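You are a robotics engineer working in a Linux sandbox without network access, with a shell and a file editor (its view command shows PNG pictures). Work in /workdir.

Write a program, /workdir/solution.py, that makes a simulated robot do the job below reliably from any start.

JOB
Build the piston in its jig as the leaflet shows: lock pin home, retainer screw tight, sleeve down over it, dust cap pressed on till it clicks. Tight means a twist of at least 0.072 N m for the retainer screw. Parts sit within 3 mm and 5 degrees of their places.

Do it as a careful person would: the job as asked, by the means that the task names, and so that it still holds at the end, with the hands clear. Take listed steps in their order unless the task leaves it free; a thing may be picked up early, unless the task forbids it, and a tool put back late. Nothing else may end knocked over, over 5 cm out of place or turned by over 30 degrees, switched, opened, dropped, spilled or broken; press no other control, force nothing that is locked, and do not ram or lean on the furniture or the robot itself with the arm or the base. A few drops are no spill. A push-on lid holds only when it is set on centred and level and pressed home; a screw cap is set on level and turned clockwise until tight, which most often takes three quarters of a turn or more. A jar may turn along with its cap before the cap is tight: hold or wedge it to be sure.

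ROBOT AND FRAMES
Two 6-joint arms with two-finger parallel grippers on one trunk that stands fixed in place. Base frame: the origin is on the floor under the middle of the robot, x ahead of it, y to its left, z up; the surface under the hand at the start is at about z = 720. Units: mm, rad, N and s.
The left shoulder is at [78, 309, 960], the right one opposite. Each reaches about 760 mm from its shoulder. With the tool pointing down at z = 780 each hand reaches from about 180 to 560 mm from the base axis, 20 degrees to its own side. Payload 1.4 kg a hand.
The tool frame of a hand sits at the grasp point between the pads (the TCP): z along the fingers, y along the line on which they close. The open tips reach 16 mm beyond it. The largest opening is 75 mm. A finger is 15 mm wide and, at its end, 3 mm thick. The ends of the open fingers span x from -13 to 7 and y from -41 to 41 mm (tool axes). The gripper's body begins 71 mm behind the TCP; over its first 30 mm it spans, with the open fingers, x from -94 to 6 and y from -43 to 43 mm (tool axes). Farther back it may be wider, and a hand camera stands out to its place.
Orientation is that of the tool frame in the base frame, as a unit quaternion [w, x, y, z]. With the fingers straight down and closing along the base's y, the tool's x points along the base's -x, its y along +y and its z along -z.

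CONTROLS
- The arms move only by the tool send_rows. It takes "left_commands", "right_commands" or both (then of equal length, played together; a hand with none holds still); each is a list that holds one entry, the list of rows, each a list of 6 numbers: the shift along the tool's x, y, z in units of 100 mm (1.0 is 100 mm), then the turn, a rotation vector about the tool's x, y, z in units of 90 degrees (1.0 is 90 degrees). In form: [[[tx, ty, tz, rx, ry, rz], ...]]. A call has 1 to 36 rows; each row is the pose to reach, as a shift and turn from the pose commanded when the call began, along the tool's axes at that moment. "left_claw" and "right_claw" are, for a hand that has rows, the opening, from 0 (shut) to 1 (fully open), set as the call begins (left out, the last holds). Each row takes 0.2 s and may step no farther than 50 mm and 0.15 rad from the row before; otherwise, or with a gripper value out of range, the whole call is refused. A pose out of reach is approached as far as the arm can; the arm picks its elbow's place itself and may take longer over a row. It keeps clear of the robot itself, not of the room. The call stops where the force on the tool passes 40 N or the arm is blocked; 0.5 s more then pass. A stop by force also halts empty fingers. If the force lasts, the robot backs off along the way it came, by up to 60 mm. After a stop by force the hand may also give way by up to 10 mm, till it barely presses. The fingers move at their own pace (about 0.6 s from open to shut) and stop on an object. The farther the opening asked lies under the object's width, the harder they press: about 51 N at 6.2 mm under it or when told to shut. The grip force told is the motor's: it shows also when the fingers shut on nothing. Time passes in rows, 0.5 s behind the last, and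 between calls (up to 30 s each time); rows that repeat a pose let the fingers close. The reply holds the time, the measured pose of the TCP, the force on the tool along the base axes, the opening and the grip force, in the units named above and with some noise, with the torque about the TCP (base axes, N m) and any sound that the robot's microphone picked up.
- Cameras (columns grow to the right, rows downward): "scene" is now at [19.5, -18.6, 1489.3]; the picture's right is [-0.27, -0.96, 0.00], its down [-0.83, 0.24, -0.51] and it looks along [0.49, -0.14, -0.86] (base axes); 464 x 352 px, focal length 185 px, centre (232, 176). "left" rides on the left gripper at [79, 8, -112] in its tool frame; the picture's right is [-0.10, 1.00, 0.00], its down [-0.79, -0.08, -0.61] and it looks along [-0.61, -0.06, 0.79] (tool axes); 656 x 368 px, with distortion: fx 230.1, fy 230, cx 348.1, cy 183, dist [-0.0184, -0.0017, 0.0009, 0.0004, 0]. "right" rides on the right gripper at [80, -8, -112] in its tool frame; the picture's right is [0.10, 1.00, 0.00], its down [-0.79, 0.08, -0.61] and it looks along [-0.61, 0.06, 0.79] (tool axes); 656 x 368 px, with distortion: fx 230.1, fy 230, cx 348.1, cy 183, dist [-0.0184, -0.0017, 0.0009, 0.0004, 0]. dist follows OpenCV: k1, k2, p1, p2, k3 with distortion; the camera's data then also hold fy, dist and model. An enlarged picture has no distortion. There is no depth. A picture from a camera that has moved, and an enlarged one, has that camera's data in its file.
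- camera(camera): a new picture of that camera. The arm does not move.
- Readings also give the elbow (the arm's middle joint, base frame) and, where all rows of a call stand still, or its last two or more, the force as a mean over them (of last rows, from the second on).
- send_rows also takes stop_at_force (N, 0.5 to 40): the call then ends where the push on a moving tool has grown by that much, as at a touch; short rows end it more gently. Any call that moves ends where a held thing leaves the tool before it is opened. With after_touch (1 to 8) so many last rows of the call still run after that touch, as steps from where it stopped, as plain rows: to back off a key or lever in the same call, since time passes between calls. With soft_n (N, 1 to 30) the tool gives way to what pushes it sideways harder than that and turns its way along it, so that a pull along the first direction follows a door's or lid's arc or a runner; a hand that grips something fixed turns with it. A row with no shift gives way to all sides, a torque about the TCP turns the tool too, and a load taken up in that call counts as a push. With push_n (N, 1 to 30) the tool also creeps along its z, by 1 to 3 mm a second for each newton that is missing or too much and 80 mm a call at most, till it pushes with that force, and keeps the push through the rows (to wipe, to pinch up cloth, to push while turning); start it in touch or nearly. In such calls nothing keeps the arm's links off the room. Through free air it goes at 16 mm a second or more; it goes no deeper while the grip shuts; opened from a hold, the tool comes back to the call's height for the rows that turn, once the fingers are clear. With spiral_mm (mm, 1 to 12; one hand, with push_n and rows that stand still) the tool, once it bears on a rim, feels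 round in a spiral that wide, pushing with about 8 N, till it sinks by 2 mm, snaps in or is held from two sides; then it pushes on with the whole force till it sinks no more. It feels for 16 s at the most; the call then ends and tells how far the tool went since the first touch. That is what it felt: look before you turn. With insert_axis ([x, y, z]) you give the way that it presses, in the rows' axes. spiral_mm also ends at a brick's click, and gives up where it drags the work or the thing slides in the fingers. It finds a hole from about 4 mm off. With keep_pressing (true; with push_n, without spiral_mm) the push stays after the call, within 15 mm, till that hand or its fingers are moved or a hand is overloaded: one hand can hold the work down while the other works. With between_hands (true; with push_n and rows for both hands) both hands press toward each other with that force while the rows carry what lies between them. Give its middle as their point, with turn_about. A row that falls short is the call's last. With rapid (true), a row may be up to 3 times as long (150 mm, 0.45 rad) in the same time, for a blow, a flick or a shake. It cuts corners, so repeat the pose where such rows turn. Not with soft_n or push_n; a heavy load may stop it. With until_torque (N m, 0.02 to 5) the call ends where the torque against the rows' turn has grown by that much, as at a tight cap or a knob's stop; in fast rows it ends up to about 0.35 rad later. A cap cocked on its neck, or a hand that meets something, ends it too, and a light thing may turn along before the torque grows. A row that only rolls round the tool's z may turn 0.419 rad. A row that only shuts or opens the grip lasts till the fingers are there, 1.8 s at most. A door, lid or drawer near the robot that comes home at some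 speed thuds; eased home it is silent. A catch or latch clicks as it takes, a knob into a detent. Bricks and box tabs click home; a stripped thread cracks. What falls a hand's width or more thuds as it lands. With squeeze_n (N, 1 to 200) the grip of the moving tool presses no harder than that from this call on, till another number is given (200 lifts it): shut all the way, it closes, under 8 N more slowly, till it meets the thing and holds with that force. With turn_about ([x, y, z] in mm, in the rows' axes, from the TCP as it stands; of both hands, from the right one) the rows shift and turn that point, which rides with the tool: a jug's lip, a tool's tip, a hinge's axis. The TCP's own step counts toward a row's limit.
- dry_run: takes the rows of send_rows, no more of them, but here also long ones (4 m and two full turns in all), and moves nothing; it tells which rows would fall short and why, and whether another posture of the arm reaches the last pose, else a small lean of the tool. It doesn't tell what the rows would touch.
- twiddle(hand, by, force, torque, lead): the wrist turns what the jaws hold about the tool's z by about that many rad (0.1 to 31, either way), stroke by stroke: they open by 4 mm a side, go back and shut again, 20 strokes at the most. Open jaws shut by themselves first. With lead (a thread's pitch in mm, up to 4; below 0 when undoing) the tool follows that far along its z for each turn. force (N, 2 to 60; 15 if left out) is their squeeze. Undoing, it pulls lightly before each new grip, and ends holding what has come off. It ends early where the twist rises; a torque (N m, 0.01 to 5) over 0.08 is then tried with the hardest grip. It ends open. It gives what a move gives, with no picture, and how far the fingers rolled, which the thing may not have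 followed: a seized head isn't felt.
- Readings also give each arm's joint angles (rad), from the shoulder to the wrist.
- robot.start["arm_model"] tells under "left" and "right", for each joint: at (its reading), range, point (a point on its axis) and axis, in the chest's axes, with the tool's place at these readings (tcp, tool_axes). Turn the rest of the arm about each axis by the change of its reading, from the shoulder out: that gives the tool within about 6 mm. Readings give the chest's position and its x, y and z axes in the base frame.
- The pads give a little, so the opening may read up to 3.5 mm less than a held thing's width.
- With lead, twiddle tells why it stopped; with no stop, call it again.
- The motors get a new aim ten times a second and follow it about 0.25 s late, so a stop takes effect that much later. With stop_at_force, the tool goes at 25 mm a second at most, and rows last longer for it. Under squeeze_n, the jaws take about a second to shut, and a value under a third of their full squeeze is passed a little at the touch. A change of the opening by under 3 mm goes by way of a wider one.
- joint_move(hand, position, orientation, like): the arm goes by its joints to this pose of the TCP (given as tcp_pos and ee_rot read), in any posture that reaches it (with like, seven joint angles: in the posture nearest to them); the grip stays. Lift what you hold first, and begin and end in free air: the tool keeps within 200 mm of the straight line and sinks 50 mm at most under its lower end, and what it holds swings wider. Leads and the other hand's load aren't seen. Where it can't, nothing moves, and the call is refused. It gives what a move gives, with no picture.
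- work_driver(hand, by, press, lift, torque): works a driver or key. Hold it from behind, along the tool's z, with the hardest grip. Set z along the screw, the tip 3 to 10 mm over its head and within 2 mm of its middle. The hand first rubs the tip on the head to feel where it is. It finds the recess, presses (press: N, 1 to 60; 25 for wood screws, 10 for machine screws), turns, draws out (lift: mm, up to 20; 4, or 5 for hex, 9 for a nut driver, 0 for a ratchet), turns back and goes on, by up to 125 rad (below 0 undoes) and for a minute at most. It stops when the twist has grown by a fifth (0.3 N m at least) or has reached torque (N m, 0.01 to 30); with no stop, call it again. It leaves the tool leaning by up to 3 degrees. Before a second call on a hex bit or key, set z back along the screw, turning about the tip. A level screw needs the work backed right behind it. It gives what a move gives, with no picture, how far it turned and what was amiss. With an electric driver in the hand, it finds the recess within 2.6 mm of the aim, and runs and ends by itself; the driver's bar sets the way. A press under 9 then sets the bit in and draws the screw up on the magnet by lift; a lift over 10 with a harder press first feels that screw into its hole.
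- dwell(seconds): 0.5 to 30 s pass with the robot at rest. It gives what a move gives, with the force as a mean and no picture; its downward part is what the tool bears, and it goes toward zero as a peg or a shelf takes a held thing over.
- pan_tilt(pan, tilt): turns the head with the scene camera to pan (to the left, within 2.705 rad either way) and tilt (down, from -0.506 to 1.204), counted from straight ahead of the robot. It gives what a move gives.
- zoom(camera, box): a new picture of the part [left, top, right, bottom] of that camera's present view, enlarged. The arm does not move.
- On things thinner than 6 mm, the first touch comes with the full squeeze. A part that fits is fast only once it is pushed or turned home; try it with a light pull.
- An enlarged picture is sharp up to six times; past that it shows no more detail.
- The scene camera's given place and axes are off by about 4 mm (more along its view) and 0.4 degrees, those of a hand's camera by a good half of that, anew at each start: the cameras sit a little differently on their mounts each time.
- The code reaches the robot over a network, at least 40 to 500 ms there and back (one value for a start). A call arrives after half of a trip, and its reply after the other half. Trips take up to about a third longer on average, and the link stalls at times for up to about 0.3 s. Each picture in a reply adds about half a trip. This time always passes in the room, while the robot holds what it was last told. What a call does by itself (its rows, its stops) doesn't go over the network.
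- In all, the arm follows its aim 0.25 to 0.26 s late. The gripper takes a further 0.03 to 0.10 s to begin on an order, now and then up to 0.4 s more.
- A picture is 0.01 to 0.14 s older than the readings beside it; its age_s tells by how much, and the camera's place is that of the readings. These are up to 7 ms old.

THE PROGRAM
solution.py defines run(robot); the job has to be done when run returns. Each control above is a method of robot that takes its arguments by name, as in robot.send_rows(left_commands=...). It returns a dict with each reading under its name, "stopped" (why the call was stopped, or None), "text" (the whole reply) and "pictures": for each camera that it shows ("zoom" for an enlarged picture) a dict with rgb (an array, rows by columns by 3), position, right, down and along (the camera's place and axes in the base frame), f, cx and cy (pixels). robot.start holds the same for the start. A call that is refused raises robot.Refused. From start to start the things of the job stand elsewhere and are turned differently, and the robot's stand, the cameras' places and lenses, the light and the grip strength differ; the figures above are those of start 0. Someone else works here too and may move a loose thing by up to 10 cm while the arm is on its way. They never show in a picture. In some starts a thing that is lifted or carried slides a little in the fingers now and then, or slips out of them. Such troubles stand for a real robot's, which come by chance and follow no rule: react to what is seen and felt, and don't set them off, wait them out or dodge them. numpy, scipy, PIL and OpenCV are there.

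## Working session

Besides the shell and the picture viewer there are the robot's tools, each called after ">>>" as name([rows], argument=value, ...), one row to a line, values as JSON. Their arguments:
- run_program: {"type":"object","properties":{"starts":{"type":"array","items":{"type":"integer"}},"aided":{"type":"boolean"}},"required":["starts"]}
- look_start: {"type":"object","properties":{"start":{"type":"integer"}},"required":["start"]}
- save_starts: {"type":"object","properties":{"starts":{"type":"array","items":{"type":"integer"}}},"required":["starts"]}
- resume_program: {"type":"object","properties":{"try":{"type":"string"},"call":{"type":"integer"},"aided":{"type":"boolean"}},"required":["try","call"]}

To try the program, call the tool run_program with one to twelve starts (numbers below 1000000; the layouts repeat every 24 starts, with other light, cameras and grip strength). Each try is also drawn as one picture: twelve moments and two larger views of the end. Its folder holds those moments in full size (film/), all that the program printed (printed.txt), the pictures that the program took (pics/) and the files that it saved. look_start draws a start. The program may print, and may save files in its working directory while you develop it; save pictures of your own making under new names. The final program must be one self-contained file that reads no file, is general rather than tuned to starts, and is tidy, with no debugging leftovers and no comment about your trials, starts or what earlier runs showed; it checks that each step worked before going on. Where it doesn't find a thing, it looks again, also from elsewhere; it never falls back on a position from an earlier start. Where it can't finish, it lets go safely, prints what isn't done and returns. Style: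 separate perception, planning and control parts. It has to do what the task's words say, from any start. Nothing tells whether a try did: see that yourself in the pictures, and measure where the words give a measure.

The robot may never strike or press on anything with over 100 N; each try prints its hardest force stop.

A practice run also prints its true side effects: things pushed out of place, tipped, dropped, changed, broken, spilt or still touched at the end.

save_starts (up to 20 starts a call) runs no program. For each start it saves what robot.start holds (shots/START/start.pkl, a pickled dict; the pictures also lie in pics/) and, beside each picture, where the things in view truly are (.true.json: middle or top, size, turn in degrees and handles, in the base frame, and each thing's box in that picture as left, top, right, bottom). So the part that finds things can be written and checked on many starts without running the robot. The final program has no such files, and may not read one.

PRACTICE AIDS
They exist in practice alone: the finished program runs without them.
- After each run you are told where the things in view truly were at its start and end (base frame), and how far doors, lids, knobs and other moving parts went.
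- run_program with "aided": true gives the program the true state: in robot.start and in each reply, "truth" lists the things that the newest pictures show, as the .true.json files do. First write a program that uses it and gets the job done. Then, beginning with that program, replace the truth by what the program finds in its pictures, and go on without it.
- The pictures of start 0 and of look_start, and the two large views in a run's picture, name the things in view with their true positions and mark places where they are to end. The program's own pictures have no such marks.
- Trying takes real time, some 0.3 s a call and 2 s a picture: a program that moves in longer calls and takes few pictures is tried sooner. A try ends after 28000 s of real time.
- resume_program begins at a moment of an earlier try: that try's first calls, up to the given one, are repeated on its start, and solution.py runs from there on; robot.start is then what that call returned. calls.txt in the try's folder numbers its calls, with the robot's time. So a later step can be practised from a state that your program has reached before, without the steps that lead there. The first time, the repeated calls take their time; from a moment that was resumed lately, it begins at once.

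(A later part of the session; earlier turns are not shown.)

```bash
cd /workdir; cat src/60_cell.py src/61_handling.py src/62_fitting.py
```

```text
class Cell:
    """The robot at its bench: what it knows, and the moves that all steps share."""

    def __init__(self, robot):
        self.bench = Bench()
        self.arms = [Arm(robot, side) for side in ("left", "right")]
        self.arms[0].other, self.arms[1].other = self.arms[::-1]
        self.eyes = Eyes(robot, self.bench, self.arms)
        self.planner = Planner(self.bench, self.arms)
        self.grasps = GraspPlanner(self.planner)

    def parking(self, arm):
        return arm.kinematics.solve(shift([250, np.copysign(450, arm.kinematics.base[1]), 990]) @ DOWN)

    def go(self, arm, q, speed=220.0):
        if norm((q - arm.posture) * LEVERS) > 3:
            arm.follow(self.planner.route(arm, q), speed)

    def park(self, arm):
        if norm((self.parking(arm) - arm.posture) * LEVERS) > 40:
            self.go(arm, self.parking(arm), 260)

    def park_both(self):
        for arm in sorted(self.arms, key=lambda arm: -arm.tool[2, 3]):
            self.park(arm)

    def watch(self, arm, target, but):
        """Brings a hand to where it sees the target; gives a list with that hand, or an empty one."""
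        for _ in range(2):
            q = self.planner.lookout(arm, target, but)
            with contextlib.suppress(NoWay):
                if q is not None:
                    self.go(arm, q)
                    return [arm]
        return []

    def wake(self):
        """Finds the things, and learns where the hands truly are."""
        for arm in self.arms:
            arm.jump(self.parking(arm))
            arm.open_wide()
            self.eyes.fit_mount(arm)
        for pan in (0.0, -0.15, 0.15):
            self.eyes.face_bench(pan)
            self.eyes.survey()
            if all(name in self.bench.poses for name in ("jig", "driver")):
                break
        if "jig" not in self.bench.poses:
            raise Trouble("the jig is not to be found")
        jig = self.bench.poses["jig"]
        self.bench.poses["jig"] = shift([*jig[:2, 3], TABLE]) @ spin(Z, bearing(jig[:3, 0]))
        for arm in self.arms:
            self.calibrate(arm)
            self.park(arm)

    def calibrate(self, arm, count=8):
        """Shows the jig to a hand's camera from postures that differ as much as they can."""
        target = place(self.bench.poses["jig"], 45 * Z)
        sights = arm.model.sights
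        for _ in range(3 * count):
            if len(sights) >= count:
                return
            first = len(sights) < 2
            q, eyes = self.planner.viewpoints(arm, target, (250, 330) if first else (190, 280), 58 if first else 40, but=["jig"])
            way = unit(eyes - target)
            q = q[(way[:, 2] > 0.35) & (way[:, 2] < 0.9) & (way[:, 0] < 0.3)]
            apart = norm((q[:, None] - ([s[0] for s in sights] or [arm.posture])) * [1.5, 1, 1, 1, 1, 0.6], axis=2).min(1)
            order = np.argsort(-apart if sights else apart)
            with contextlib.suppress(Trouble):
                if len(order):
                    arm.follow(self.planner.route(arm, q[self.planner.random.choice(order[:4])], 55 if first else 30), 260)
                    self.eyes.sight_jig(arm, (45, 28, 20, 14)[min(len(sights), 3)])
        raise Trouble(f"the {arm.side} camera does not make out the jig")

    def overlook(self, target, distances, but=()):
        """Brings a hand over a spot on the table; gives that hand, if one can get there."""
        arm, q = self.planner.overlook(target, distances, but)
        with contextlib.suppress(NoWay):
            if arm:
                self.park(arm.other)
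                arm.open_wide()
                self.go(arm, q)
                return arm
        return None

    def search(self, name):
        """Looks for a loose part with the head's camera, then with the hands', first where the head cannot see."""
        bench, eyes = self.bench, self.eyes
        self.park_both()
        view = eyes.survey_again()
        eyes.mark_unchanged(view, name)
        if self.follow_up(name, eyes.likely_poses(view, name)[:4]):
            return
        x, y = grid(*(np.arange(low, high, 20.0) for low, high in AREA.T))
        spots = np.c_[x, y, np.full(len(x), TABLE + 8)]
        near = norm(spots[:, None] - spots[::3], axis=2) < 90
        chance = np.where(view.screened(spots), 10.0, 1.0) * (np.min([p.distance(spots + 5 * Z) for p in bench.prisms()], 0) > 0)
        chance *= 1 + 19 * (norm(spots - eyes.last_seen.get(name, 0), axis=1) < 160)
        for _ in range(9):
            around = near[:, (chance @ near).argmax()]
            target = np.average(spots[around], 0, chance[around] + 1e-9)
            chance[around] *= 0.5
            arm = self.overlook(target, (220, 330))
            if arm:
                view = eyes.look(arm, target, 130)
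                chance[view.inside(view.project(spots), 30) & ~view.screened(spots) & (norm(spots - target, axis=1) < 150)] *= 0.05
                eyes.mark_known(view, name)
                if self.follow_up(name, eyes.likely_poses(view, name)[:1]):
                    return
        raise Trouble(f"the {name} is not to be found")

    def follow_up(self, name, poses):
        """Takes a close look at each place where a part may lie; gives whether it was found."""
        for T in poses:
            self.bench.poses[name] = T
            arm = self.overlook(self.bench.middle(name), (170, 240), [name])
            if arm and self.eyes.examine(arm, name, fallen=True):
                return True
            self.eyes.forget(name, refuted=True)
        return False
class Handling:
    """Picks parts up and lays them down."""

    SIGHTS = (50, 65, 80, 95, GraspPlanner.LIFT)

    def __init__(self, cell):
        self.cell, self.bench, self.eyes, self.planner = cell, cell.bench, cell.eyes, cell.planner
        self.move, self.origin = None, None

    def fetch(self, part):
        """Ends with the part in a hand that can seat it; gives that hand's move."""
        for _ in range(7):
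            move = self.approach(part)
            self.pick_up(move)
            if move.seats:
                return move
            self.lay_down(move, move.goal)
            if move.topples:
                self.eyes.forget(move.part.name)
        raise Trouble(f"the {part.name} does not come to lie so that it can be taken")

    def approach(self, part):
        """Chooses a move and looks at its part from above, until the look bears the choice out."""
        for _ in range(5):
            if part.name not in self.bench.poses:
                self.cell.search(part.name)
            move = self.cell.grasps.choose(part)
            arm, name = move.arm, move.part.name
            believed = move.tool_on(self.bench.poses[name])
            self.hover(arm, believed, move.opening)
            if not self.eyes.examine(arm, name):
                self.eyes.forget(name)
                self.cell.search(name)
                continue
            change = untwist(inv(believed) @ move.tool_on(self.bench.poses[name]))
            if norm(change[:3]) < 12 and norm(change[3:]) < 6 * DEG:
                return move
        raise Trouble(f"the {part.name} is not to be found")

    def hover(self, arm, T, least):
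        """Brings a hand over the pose T, with the jaws wide open for a free view if there is room for that."""
        self.cell.park(arm.other)
        above = arm.model.solve(np.array([raised(T, height) for height in self.SIGHTS]))
        opening = OPEN if self.planner.clearance(arm, above[:-1], OPEN).max() > 7 else least
        if abs(arm.width - opening) > 3:
            arm.set_jaws(opening)
        self.cell.go(arm, above[np.minimum(self.planner.clearance(arm, above), 7).argmax()])

    def pick_up(self, move):
        arm, name, tips = move.arm, move.part.name, 12 * Z
        T = move.tool_on(self.bench.poses[name])
        arm.line(raised(T, GraspPlanner.LIFT), opening=move.opening)
        arm.line(raised(T, 12), 40)
        self.eyes.refine(arm, name)
        T = move.tool_on(self.bench.poses[name])
        way = unit(T[:3, 3] - raised(T, 1)[:3, 3])
        for attempt in range(5):
            if attempt:
                arm.line(raised(T, 16), 40)
            arm.line(raised(T, 1), 30)
            if arm.behind(T, tips, way) > 1:
                arm.advance(T, tips, way, -0.3)
            if norm(place(arm.tool, tips) - place(T, tips)) < move.hold.leeway * (1 + 0.15 * attempt):
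                break
        arm.set_jaws(0, squeeze_n=move.part.squeeze)
        if not -4.5 < arm.width - move.hold.width < 2.5:
            self.let_go(arm, move.opening)
            raise Trouble(f"the fingers did not shut on the {name} as they should")
        del self.bench.poses[name]
        self.move, self.origin = move, T @ inv(move.grasp)
        grip = inv(arm.tool) @ self.origin
        arm.load, arm.grip = name, shift(-place(grip @ move.grasp, tips) * Y) @ grip
        arm.line(shift(GraspPlanner.LIFT * Z) @ arm.tool, 40, False)
        self.eyes.check_grip(arm)

    def let_go(self, arm, opening):
        """Opens the fingers and draws them away from what they held."""
        arm.relax()
        if arm.load:
            self.bench.poses[arm.load] = arm.tool @ arm.grip
        arm.load = None
        arm.set_jaws(opening)
        arm.line(raised(arm.tool, GraspPlanner.LIFT + 10), 40, False)

    def lay_down(self, move, goal):
        arm, grasps = move.arm, self.cell.grasps
        self.cell.go(arm, arm.reach_for(shift(grasps.LIFT * Z) @ grasps.letting_go(move, goal)), 150)
        self.eyes.check_grip(arm)
        arm.line(shift(-Z) @ grasps.letting_go(move, goal), 30, False)
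        self.let_go(arm, min(move.opening, move.hold.width + 18))
        self.bench.poses[move.part.name] = goal

    def free_hands(self):
        """Puts back what a hand holds, and draws the hands away from the things; gives where a lost part fell."""
        fell = None
        for arm in self.cell.arms:
            arm.reserved = []
            if arm.load and arm.is_empty:
                fell = place(arm.tool @ arm.grip, KINDS[arm.load].middle)
                self.eyes.last_seen[arm.load] = np.r_[fell[:2], TABLE]
                arm.load = None
            if arm.load and self.planner.clearance(arm, arm.posture)[0] > -1:
                self.lay_down(self.move, self.origin)
            elif arm.load or self.planner.clearance(arm, arm.posture)[0] < 5:
                self.let_go(arm, arm.width + 12 * bool(arm.load or not arm.is_empty))
        return fell
class Insertion:
    """Sets the part that a hand holds into its seat, up to where the fingers have to let go."""

    GAP = 5.5

    def __init__(self, cell, move):
        self.cell, self.arm, self.part = cell, move.arm, move.part
        self.turn = inv(cell.bench.seat(move.part)) @ move.goal
        self.way = move.goal[:3, :3] @ move.part.inward
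        self.observers = []

    def tool_at(self, distance):
        return self.part.before(self.cell.bench.seat(self.part) @ self.turn, distance) @ inv(self.arm.grip)

    @property
    def tip(self):
        return place(self.arm.grip, self.part.tip)

    @property
    def short(self):
        return self.part.let_go_at(self.arm.grip)

    @property
    def left(self):
        """How far the part still has to go."""
        return self.arm.behind(self.tool_at(0), self.tip, self.way)

    @property
    def aside(self):
        """How far its tip is beside the seat's axis."""
        return norm(np.cross(place(self.tool_at(0), self.tip) - place(self.arm.tool, self.tip), self.way))

    def has_entered(self):
        return self.left < max(self.part.entry - 2, min(self.short + 1.2, self.part.entry - 0.3)) and self.aside < 6

    def measure(self):
        cell, arm = self.cell, self.arm
        cell.eyes.measure(arm, self.observers, self.part)
        if cell.planner.clearance(arm, arm.reach_for(self.tool_at(self.short)), extra=NO_BALLS, alone=True)[0] < -1.5:
            raise Trouble(f"the {self.part.name} has turned too far in the fingers")

    def carry_out(self):
        """Gives the hands that then see the part."""
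        cell, arm, part = self.cell, self.arm, self.part
        if not self.has_entered():
            cell.go(arm, arm.reach_for(self.tool_at(part.entry + 14)), 150)
        arm.reserved = [arm.reach_for(self.tool_at(part.short))]
        self.observers = cell.watch(arm.other, place(self.tool_at(part.entry + 3), self.tip), [part.on])
        arm.reserved = []
        for _ in range(7):
            if not self.has_entered():
                self.enter()
            if self.work_in():
                return [arm, *self.observers]
            self.withdraw()
        raise Trouble(f"the {part.name} does not go in")

    def work_in(self):
        """Feeds the part on as long as it is seen to be on its way in; gives whether the fingers may let go."""
        arm, part = self.arm, self.part
        hopeful = self.has_entered()
        for _ in range(3):
            before = self.left
            if hopeful:
                arm.feed(self.tool_at(self.short), self.tip, self.way, part.force)
            stuck = hopeful and self.left > max(before - 0.5, self.short + 1)
            arm.relax()
            self.measure()
            if self.left < self.short + part.slack and (self.has_entered() or self.aside < part.tolerance[0]):
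                return True
            hopeful = self.has_entered() or self.left < part.entry + 1.5 and self.aside < 2.5 * part.tolerance[0]
            if stuck or not hopeful:
                break
        return False

    def enter(self):
        arm, part = self.arm, self.part
        for content in (1, 1.4, 1.8, 2.2):
            self.measure()
            if not arm.line_up(self.tool_at(max(part.entry - 0.7, self.short)), self.tip, self.way, self.GAP, part.tolerance, content):
                break
        for beyond in (1.0, 3.0):
            if not self.has_entered():
                arm.advance(self.tool_at(max(part.entry - 4, self.short)), self.tip, self.way, beyond)

    def withdraw(self):
        arm, part = self.arm, self.part
        if self.left < part.entry - 4:
            arm.feed(self.tool_at(part.entry - 4), self.tip, -self.way, part.force, enough=3.0)
        arm.relax()
        arm.line(self.tool_at(part.entry + self.GAP + 4), 30, False)


def push_home(cell, part, limit, beyond):
    """Pushes a part into its seat with shut fingers, with up to that force or till it clicks; gives the hand."""
    now = cell.bench.poses[part.name]
    seat = now @ shift(part.inward * cell.bench.misfit(part)[0])
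    move = cell.grasps.choose_push(part, seat)
    arm, way, tips = move.arm, seat[:3, :3] @ part.inward, place(inv(move.grasp), part.shown)
    cell.park(arm.other)
    arm.set_jaws(0, squeeze_n=25)
    cell.go(arm, arm.reach_for(part.before(now, 12) @ move.grasp), 150)
    cell.eyes.set_true(arm)
    arm.line_up(now @ move.grasp, tips, way, 8, (1.2, 2 * DEG))
    arm.feed(part.before(seat, -beyond) @ move.grasp, tips, way, limit, 6.0, until_click=True)
    arm.relax()
    arm.line(part.before(seat, 25) @ move.grasp, 40, False)
    return arm


class Tightening:
    """Turns the screw home with the fingertips, stroke by stroke; they slide on its head before harm is done."""

    SQUEEZE, OPENING = 46, 21.0
    FREE_TWIST, TIGHT_TWIST = 0.06, 0.06

    def __init__(self, cell):
        self.cell = cell
        self.seat = shift(cell.bench.seat(PARTS["screw"])[:3, 3])
        self.axis = cell.bench.poses["jig"][:3, 3]
        self.arm, long = cell.grasps.choose_stroke(self.seat, cell.arms, 14)
        short = cell.grasps.choose_stroke(self.seat, [self.arm], 6)[1]
        self.long, self.short = inv(self.seat) @ long, inv(self.seat) @ short
        self.drift = np.zeros(3)

    def carry_out(self):
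        """Gives the hand, once three of the last four strokes have met the twist of a tight screw."""
        cell, arm = self.cell, self.arm
        cell.park(arm.other)
        arm.set_jaws(self.OPENING)
        cell.go(arm, arm.reach_for(shift(25 * Z) @ self.seat @ self.long[0]), 150)
        stroke, free, tight, missed = self.long, [self.FREE_TWIST] * 2, [], 0
        arm.line(shift(7 * Z) @ self.seat @ stroke[0], 40)
        for _ in range(60):
            self.seat = cell.eyes.gauge_stack([arm])
            met = self.turn(stroke)
            missed = missed + 1 if met is None else 0
            if met is not None:
                tight.append(met > np.median(free) + self.TIGHT_TWIST)
                free += [met] * (not tight[-1])
            if missed == 4 or sum(tight[-4:]) >= 3:
                break
            stroke = self.short if missed or any(tight[-2:]) else self.long
            self.hover_to(self.seat @ stroke[0])
        arm.line(shift(30 * Z) @ arm.tool, 40, False)
        if sum(tight[-4:]) < 3:
            raise Trouble("the screw does not come tight")
        return arm

    def hover_to(self, T):
        """Takes the open fingers round the screw's head to just over a pose."""
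        now, axis = self.arm.tool, self.seat[:3, 3]
        poses = between(now, T, 12)
        tips = place(inv(T), axis)
        poses[:, :3, 3] = axis + 5 * Z - poses[:, :3, :3] @ tips
        self.arm.follow(self.arm.reach_for(poses), 280)

    def turn(self, stroke):
        """One stroke, which ends on the jig's axis. Gives the twist at its end, or None if the fingers lost the head."""
        arm, poses, level = self.arm, self.seat @ stroke, np.array([1, 1, 0])
        tips = place(inv(poses[0]), self.seat[:3, 3])
        arm.line_up(poses[0], tips, -Z, 4, (1.2, 3 * DEG))
        for beyond in (0.8, 1.5):
            if arm.behind(poses[0], tips, -Z) > 1.2:
                arm.advance(poses[0], tips, -Z, beyond)
        share = np.arange(len(poses))[:, None] / (len(self.long) - 1)
        way = (self.axis - self.seat[:3, 3]) * level - self.drift
        met = None
        with contextlib.suppress(Stopped):
            arm.set_jaws(0, squeeze_n=self.SQUEEZE)
            if arm.width > 6.2:
                ways = arm.follow(arm.reach_for(shift(share * way) @ poses), 220, False, press=-2 * Z)
                self.drift += 0.4 * (place(arm.tool, tips) - self.axis) * level * (stroke is self.long)
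                met = -arm.twist_felt(tips, ways) if arm.width > 5.5 else None
        arm.set_jaws(self.OPENING)
        return met
```

```bash
cd /workdir; cat src/70_job.py src/50_arm.py
```

```text
# ======================================================================================================
# The job
# ======================================================================================================

class Job:
    """Mounts the parts one after the other, and looks after each try whether it worked."""

    TRIES = 6

    def __init__(self, robot):
        self.cell = Cell(robot)
        self.bench, self.eyes = self.cell.bench, self.cell.eyes
        self.handling = Handling(self.cell)
        self.troubles = (Trouble, robot.Refused)
        self.screw_is_tight = False
        self.finishes = {"pin": self.push_pin, "screw": self.tighten_screw, "cap": self.press_cap}

    def mount(self, part):
        upset = False
        for arm in self.cell.arms:
            arm.clicked = False
        for _ in range(self.TRIES):
            try:
                if upset:
                    self.recover(part)
                upset = False
                if self.work_on(part):
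                    self.bench.mount(part)
                    return
            except self.troubles as trouble:
                print(f"{part.name}: {trouble}")
                self.cell.grasps.failures += [(arm, arm.posture) for arm in self.cell.arms]
                upset = True
        raise Trouble(f"the {part.name} is not home after {self.TRIES} tries")

    def work_on(self, part):
        """Does what is still to be done for a part; gives whether it is then home."""
        finish = self.finishes.get(part.name)
        if not (self.bench.has_entered(part) if finish else self.bench.is_home(part)):
            move = self.handling.fetch(part)
            arms = Insertion(self.cell, move).carry_out()
            self.handling.let_go(move.arm, move.hold.width + 10)
            self.eyes.inspect(arms, part)
        if finish and not (self.bench.has_entered(part) and finish(part)):
            return False
        return self.bench.is_home(part)

    def recover(self, part):
        """Frees the hands, and looks at the seat if the part may be there; elsewhere it has to be looked for."""
        fell, seat = self.handling.free_hands(), self.bench.seat(part)
        if fell is not None and norm(np.cross(fell - seat[:3, 3], seat[:3, 2])) < 25:
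            self.bench.poses[part.name] = seat
        if self.bench.misfit(part)[1] < 25 and self.bench.misfit(part)[0] < part.entry + 20:
            self.look_at(part, [])
        else:
            self.eyes.forget(part.name)

    def look_at(self, part, arms):
        """Measures a part at its seat with the given hands, where they are, and with the others from the side."""
        target = place(self.bench.poses[part.name], part.shown / 2)
        for arm in [arm for arm in self.cell.arms if arm not in arms]:
            arms = arms + self.cell.watch(arm, target, [part.name, part.on])
        self.eyes.inspect(arms, part)

    def push_pin(self, part):
        if not self.bench.is_home(part):
            self.look_at(part, [push_home(self.cell, part, 5, 2.5)])
        return True

    def tighten_screw(self, part):
        if not self.screw_is_tight:
            arm = Tightening(self.cell).carry_out()
            self.screw_is_tight = True
            self.look_at(part, [arm])
        return True

    def press_cap(self, part):
        if not any(arm.clicked for arm in self.cell.arms):
            self.look_at(part, [push_home(self.cell, part, 22, 8)])
        return any(arm.clicked for arm in self.cell.arms)

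    def withdraw(self):
        """Leaves the bench with empty hands."""
        for step in (self.handling.free_hands, self.handling.free_hands, self.cell.park_both):
            try:
                step()
            except self.troubles as trouble:
                print(f"While drawing the hands back: {trouble}")


def run(robot):
    job = Job(robot)
    try:
        job.cell.wake()
        for part in PARTS.values():
            job.mount(part)
    except job.troubles as trouble:
        print(f"Giving up: {trouble}")
    job.withdraw()
    missing = [name for name in PARTS if name not in job.bench.mounted]
    print(f"Not done: {', '.join(missing)}" if missing else "The piston is built.")
# ======================================================================================================
# Control
# ======================================================================================================

OPEN = 75.0


def camera_pose(picture):
    axes = np.transpose([picture[key] for key in ("right", "down", "along")])
    return frame(Rotation.from_matrix(axes).as_matrix(), picture["position"])


class Arm:
    """An arm and its gripper. It keeps track of what was commanded, and allows for the joints' friction and droop."""

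    BAND = np.array([0.22, 1.3, 0.7, 0.75, 0.65, 0.7]) * DEG
    RUN_UP = np.array([0.55, 0.7, 0.7, 1.0, 1.0, 1.0]) * DEG
    JITTER = np.array([0.07, 0.13, 0.13, 0.17, 0.17, 0.08]) * DEG
    SHAKE = np.array([0, 0, 0, 1.6, 1.6, 2.0]) * DEG
    STIFFNESS = np.array([80, 80, 80, 5, 5, 5]) * 1e3

    def __init__(self, robot, side):
        start = robot.start
        self.robot, self.side = robot, side
        chest = frame(np.transpose(start["chest axes"]), start["chest position"])
        self.kinematics = Kinematics(start["arm_model"][side], chest)
        self.lens = {key: start["pictures"][side][key] for key in ("f", "cx", "cy")}
        self.lens["size"] = np.array(start["pictures"][side]["rgb"].shape[1::-1])
        self.droop, self.band, self.play = np.zeros(6), self.BAND.copy(), np.zeros(6)
        self.aim = None
        self.load, self.grip = None, None
        self.clicked = False
        self.reserved = []
        self.other = None
        self.given_mount = inv(self.read(start)) @ camera_pose(start["pictures"][side])
        self.model = ArmModel(self.kinematics, self.given_mount)

    def read(self, reply):
        """Takes in the readings of a reply; gives the tool's pose as read."""
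        w, *xyz = reply[self.side + "_ee_rot"]
        T = frame(Rotation.from_quat([*xyz, w]).as_matrix(), reply[self.side + "_tcp_pos"])
        self.q = self.kinematics.nearest(self.kinematics.from_readings(reply[self.side + "_joint angles"]), T)
        self.width = reply[self.side + "_gripper_width"]
        self.force = np.array(reply[self.side + "_force"])
        self.moment = np.array(reply[self.side + "_moment"])
        self.clicked |= any(sound in str(reply.get("heard")) for sound in ("snap", "click"))
        return T

    def read_camera(self, picture):
        """The camera's place in a picture shows whether the arm has crept since the last readings."""
        self.q = self.kinematics.nearest(self.q, camera_pose(picture) @ inv(self.given_mount))

    @property
    def is_empty(self):
        return self.width < 2

    @property
    def posture(self):
        """The joints' angles behind the play of their gears."""
        return self.q - self.play

    @property
    def tool(self):
        return self.model.tool(self.posture)

    @property
    def camera(self):
        return self.tool @ self.model.mount

    def reach_for(self, T):
        q = self.model.solve(T)
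        if (self.kinematics.slack(q) < -0.02).any():
            raise Trouble(f"the {self.side} arm cannot reach there")
        return q

    def jump(self, q):
        """Goes to a posture by the robot's own joint move, which also makes the command known again."""
        T = self.kinematics.pose(q + self.droop)
        x, y, z, w = Rotation.from_matrix(T[:3, :3]).as_quat()
        before = self.q
        self.read(self.robot.joint_move(hand=self.side, position=T[:3, 3].tolist(), orientation=[w, x, y, z],
                                        like=self.kinematics.to_readings(q + self.droop)))
        self.aim = q + self.droop
        self.play = np.clip(self.play + self.q - before, -self.model.SLACK, self.model.SLACK)

    def send(self, aims, opening=None, **options):
        """Commands the postures, one a row. Raises Trouble if the robot stops the call or the load is lost."""
        rows = [self.aim]
        for aim in aims:
            step = untwist(inv(self.kinematics.pose(rows[-1])) @ self.kinematics.pose(aim))
            rows += list(np.linspace(rows[-1], aim, int(max(norm(step[:3]) / 46, norm(step[3:]) / 0.135)) + 2)[1:])
        if opening is not None:
            options[self.side + "_claw"] = float(np.clip(opening / OPEN, 0, 1))
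        for chunk in np.array_split(np.array(rows[1:]), (len(rows) + 34) // 36):
            steps = untwist(inv(self.kinematics.pose(self.aim)) @ self.kinematics.pose(chunk))
            commands = [(steps / np.repeat([100, np.pi / 2], 3)).tolist()]
            reply = self.robot.send_rows(**{self.side + "_commands": commands}, **options)
            q = self.q
            for self.aim in chunk:
                moved = np.clip(q, self.aim - self.droop - self.band, self.aim - self.droop + self.band)
                q, self.play = moved, np.clip(self.play + moved - q, -self.model.SLACK, self.model.SLACK)
            self.read(reply)
            cut_short = reply["stopped"] or "out of reach" in reply["text"] and "out of reach"
            if cut_short:
                self.start_afresh(reply)
            if self.load and self.is_empty:
                raise Trouble(f"the {self.load} slipped out of the fingers")
            if cut_short:
                raise Stopped(f"the {self.side} arm was stopped: {cut_short}")

    def start_afresh(self, reply):
        """After a stop the robot has changed the commands of both arms; this makes them known again."""
        self.other.read(reply)
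        for arm, q in ((self, self.q), (self.other, self.other.q)):
            arm.aim = q
            with contextlib.suppress(self.robot.Refused):
                arm.jump(q)

    def aim_for(self, q, ways):
        """The command under which joints that come along these ways end at q; a way of 0 leaves a joint stuck."""
        return q + self.droop + ways * (self.band + self.model.SLACK) + (ways == 0) * self.play

    def strain(self, q, point, force):
        """By how much the joints give way when a point of the tool presses with that force."""
        return force @ self.kinematics.jacobian(q, point)[:3] / self.STIFFNESS

    def note_lag(self, goal, ways):
        """Learns droop and friction from where joints that came along these ways through free air have stopped."""
        lag = (goal - self.posture) * (ways != 0)
        lag *= np.where(abs(lag) > 2.5 * self.JITTER, 0.8, 0.45)
        band = np.clip(self.band + 0.4 * ways * lag, 0.5 * self.BAND, 1.8 * self.BAND)
        self.droop, self.band = self.droop + lag - ways * (band - self.band), band
        strain = self.aim - self.q
        self.droop = np.clip(self.droop, strain - 1.5 * self.band, strain + 1.5 * self.band)

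    def follow(self, postures, speed=200.0, free=True, press=np.zeros(3), **options):
        """Moves through the postures at about that speed (mm/s), easing in and out; gives the joints' last ways.

        free says that it touches nothing; press is a force that the fingertips keep up on the way.
        """
        path = np.vstack([self.posture, postures])
        legs = np.diff(path, axis=0)
        lengths = norm(legs * LEVERS, axis=1) + 1e-6
        along = np.r_[0, np.cumsum(lengths)]
        t = np.linspace(0, 1, int(along[-1] / (0.2 * speed) * 1.25) + 4)[1:]
        stations = along[-1] * (t - 0.1 * np.sin(2 * np.pi * t))
        leg = np.minimum(np.searchsorted(along, stations) - 1, len(legs) - 1)
        rows = path[leg] + legs[leg] * ((stations - along[leg]) / lengths[leg])[:, None]
        ways = np.sign(legs) * (abs(legs) * len(legs) > 0.6 * self.JITTER + 0.1 * DEG)
        strain = np.array([self.strain(q, 14 * Z, press) for q in rows]) if press.any() else 0
        self.send(self.aim_for(rows, ways[leg]) + strain, **options)
        if free:
            self.note_lag(path[-1], (abs(legs[-1]) * len(legs) > self.RUN_UP) * ways[-1])
        return ways[-1]

    def line(self, T, speed=60.0, free=True, **options):
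        """Moves the tool straight to a pose."""
        start = self.tool
        poses = between(start, T, int(norm(T[:3, 3] - start[:3, 3]) / 15) + 1)[1:]
        self.follow(self.reach_for(poses), speed, free, **options)

    def nudge(self, steps, ways):
        """Sets single joints anew: each backs off and creeps along its way to its goal, while the others stick."""
        ways = ways * (steps != 0)
        goal = self.posture + steps
        back = ways * np.maximum(self.RUN_UP + 2 * self.model.SLACK, ways * steps)
        aims = [self.aim_for(goal - back, -ways)] * 2 + list(self.aim_for(np.linspace(goal - back, goal, 7), ways))
        self.send(aims)
        self.note_lag(goal, ways)

    def lead_joint(self, point, way):
        """The joint that alone carries a point of the tool most nearly along a way, and its turn for each mm of it."""
        J = self.kinematics.jacobian(self.posture, point)[:3]
        lead = np.argmax(abs(way @ unit(J.T).T) * (norm(J, axis=0) > 120) + [0, 0.05, 0, 0, 0, 0])
        return lead, 1 / (way @ J[:, lead])

    def miss(self, T, point, way, gap, tolerance):
        """How far the tool is from standing a gap before the pose T on the lead joint's arc, and each joint's effect.

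        Both count in units of the tolerance, which is a distance and an angle.
        """
        lead, rate = self.lead_joint(point, way)
        now = self.model.tool(self.posture + np.eye(6)[lead] * rate * gap)
        J = self.kinematics.jacobian(self.posture, point)
        miss = np.r_[place(T, point) - place(now, point), rotation_vector(T[:3, :3] @ now[:3, :3].T)]
        weights = np.diag(1 / np.repeat(tolerance, 3))
        weights[:3, :3] -= np.outer(unit(J[:3, lead]), unit(J[:3, lead])) * (1 / tolerance[0] - 0.3)
        return weights @ miss, weights @ J

    def line_up(self, T, point, way, gap, tolerance, content=1.0, tries=10):
        """Sets the tool so that one joint alone can carry it into the pose T. Gives whether it had to move."""
        for attempt in range(tries):
            miss, J = self.miss(T, point, way, gap, tolerance)
            if max(norm(miss[:3]), norm(miss[3:])) < (1 + 0.06 * attempt if attempt else content):
                return attempt > 0
            if norm(miss[:3]) * tolerance[0] > 5 or norm(miss[3:]) * tolerance[1] > 2 * DEG:
                lead, rate = self.lead_joint(point, way)
                self.line(self.model.tool(self.reach_for(T) - np.eye(6)[lead] * rate * gap))
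            else:
                along = way @ unit(self.kinematics.jacobian(self.posture, point)[:3].T).T
                self.nudge(best_steps(J, miss, self.JITTER), np.where(abs(along) > 0.25, np.sign(along), 1))
        return True

    def advance(self, T, point, way, beyond=0.0, free=False):
        """Turns the lead joint alone, until a point of the tool is as far along the way as T has it, or beyond."""
        lead, rate = self.lead_joint(point, way)
        steps = np.eye(6)[lead] * rate * (self.behind(T, point, way) + beyond)
        goal = self.posture + steps
        self.send(self.aim_for(np.linspace(self.posture, goal, 7), np.sign(steps)))
        if free:
            self.note_lag(goal, np.sign(steps))

    def lean(self, T, point, force, shake=False, rows=5):
        """Goes for the pose T and, where a point of the tool is held up, presses there with that force and no other."""
        goal = self.reach_for(T)
        strain = self.strain(self.posture, point, force)
        ways = np.clip((goal - self.posture + strain) / (0.25 * DEG), -1, 1)
        aim = self.aim_for(goal, ways) + strain
        phases = np.arange(8)[:, None] * np.pi / 2 + [0, 0, 0, 0, 1.6, 0.8]
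        self.send([*np.linspace(self.aim, aim, rows + 1)[1:], *(aim + self.SHAKE * np.sin(phases))[:8 * shake], aim])

    def feed(self, T, point, way, limit, stride=9.0, enough=1.0, until_click=False):
        """Works a point of the tool along a way to the pose T. Where it sticks, it is pressed and urged onto the axis."""
        least, level, aside = self.behind(T, point, way), 0, np.zeros(3)
        forces = [0, 1.2, 2, 2, *np.geomspace(3, limit, 2 + round(limit / 5)), limit]
        for _ in range(45):
            if least < enough or level == len(forces) or until_click and self.clicked:
                break
            force = min(forces[level], limit)
            try:
                self.lean(shift(-way * max(least - (4 if level else stride), -1)) @ T, point, force * way + aside, level > 1)
            except Stopped:
                break
            off = place(T, point) - place(self.tool, point)
            gain = least - way @ off
            if gain > 1.5 or way @ off < enough:
                least, level, aside = way @ off, max(level - (gain > 7), 0), 0.3 * aside
            else:
                level += 1
                aside = aside + 0.3 * (off - way * (way @ off)) * (level > 1)
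                aside *= min(1, 0.8 * max(force, 1) / max(norm(aside), 1e-6))

    def twist_felt(self, point, ways):
        """The tool's twist about the upright through a point (N m): the mean of the reading and of what the joints' strain shows."""
        J = self.kinematics.jacobian(self.posture, point)[[0, 1, 2, 5]] / self.STIFFNESS / self.JITTER
        strain = (self.aim - self.q - self.droop - ways * self.band) / self.JITTER
        read = np.cross(self.tool[:3, :3] @ point, self.force)[2] - 1000 * self.moment[2]
        return (np.linalg.lstsq(J.T, strain, rcond=None)[0][3] + read) / 2000

    def behind(self, T, point, way):
        return way @ (place(T, point) - place(self.tool, point))

    def relax(self, **options):
        """Takes the strain out of the joints where they stand."""
        self.send(np.linspace(self.aim, self.q + self.droop, 4)[1:], **options)

    def set_jaws(self, opening, **options):
        self.send([self.q + self.droop] * 7, opening, **options)

    def open_wide(self):
        if self.width < OPEN - 1:
            self.set_jaws(OPEN)


def best_steps(J, miss, jitter):
    """The turns of at most four joints that are expected to leave the least of a miss."""
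    best, least = None, np.inf
    for count in (1, 2, 3, 4):
        for chosen in map(list, itertools.combinations(range(6), count)):
            steps = np.zeros(6)
            steps[chosen] = np.linalg.lstsq(J[:, chosen], miss, rcond=None)[0]
            left = np.sum((miss - J @ steps) ** 2) + np.sum((J * jitter)[:, chosen] ** 2)
            if left < least:
                best, least = steps, left
    return best
```

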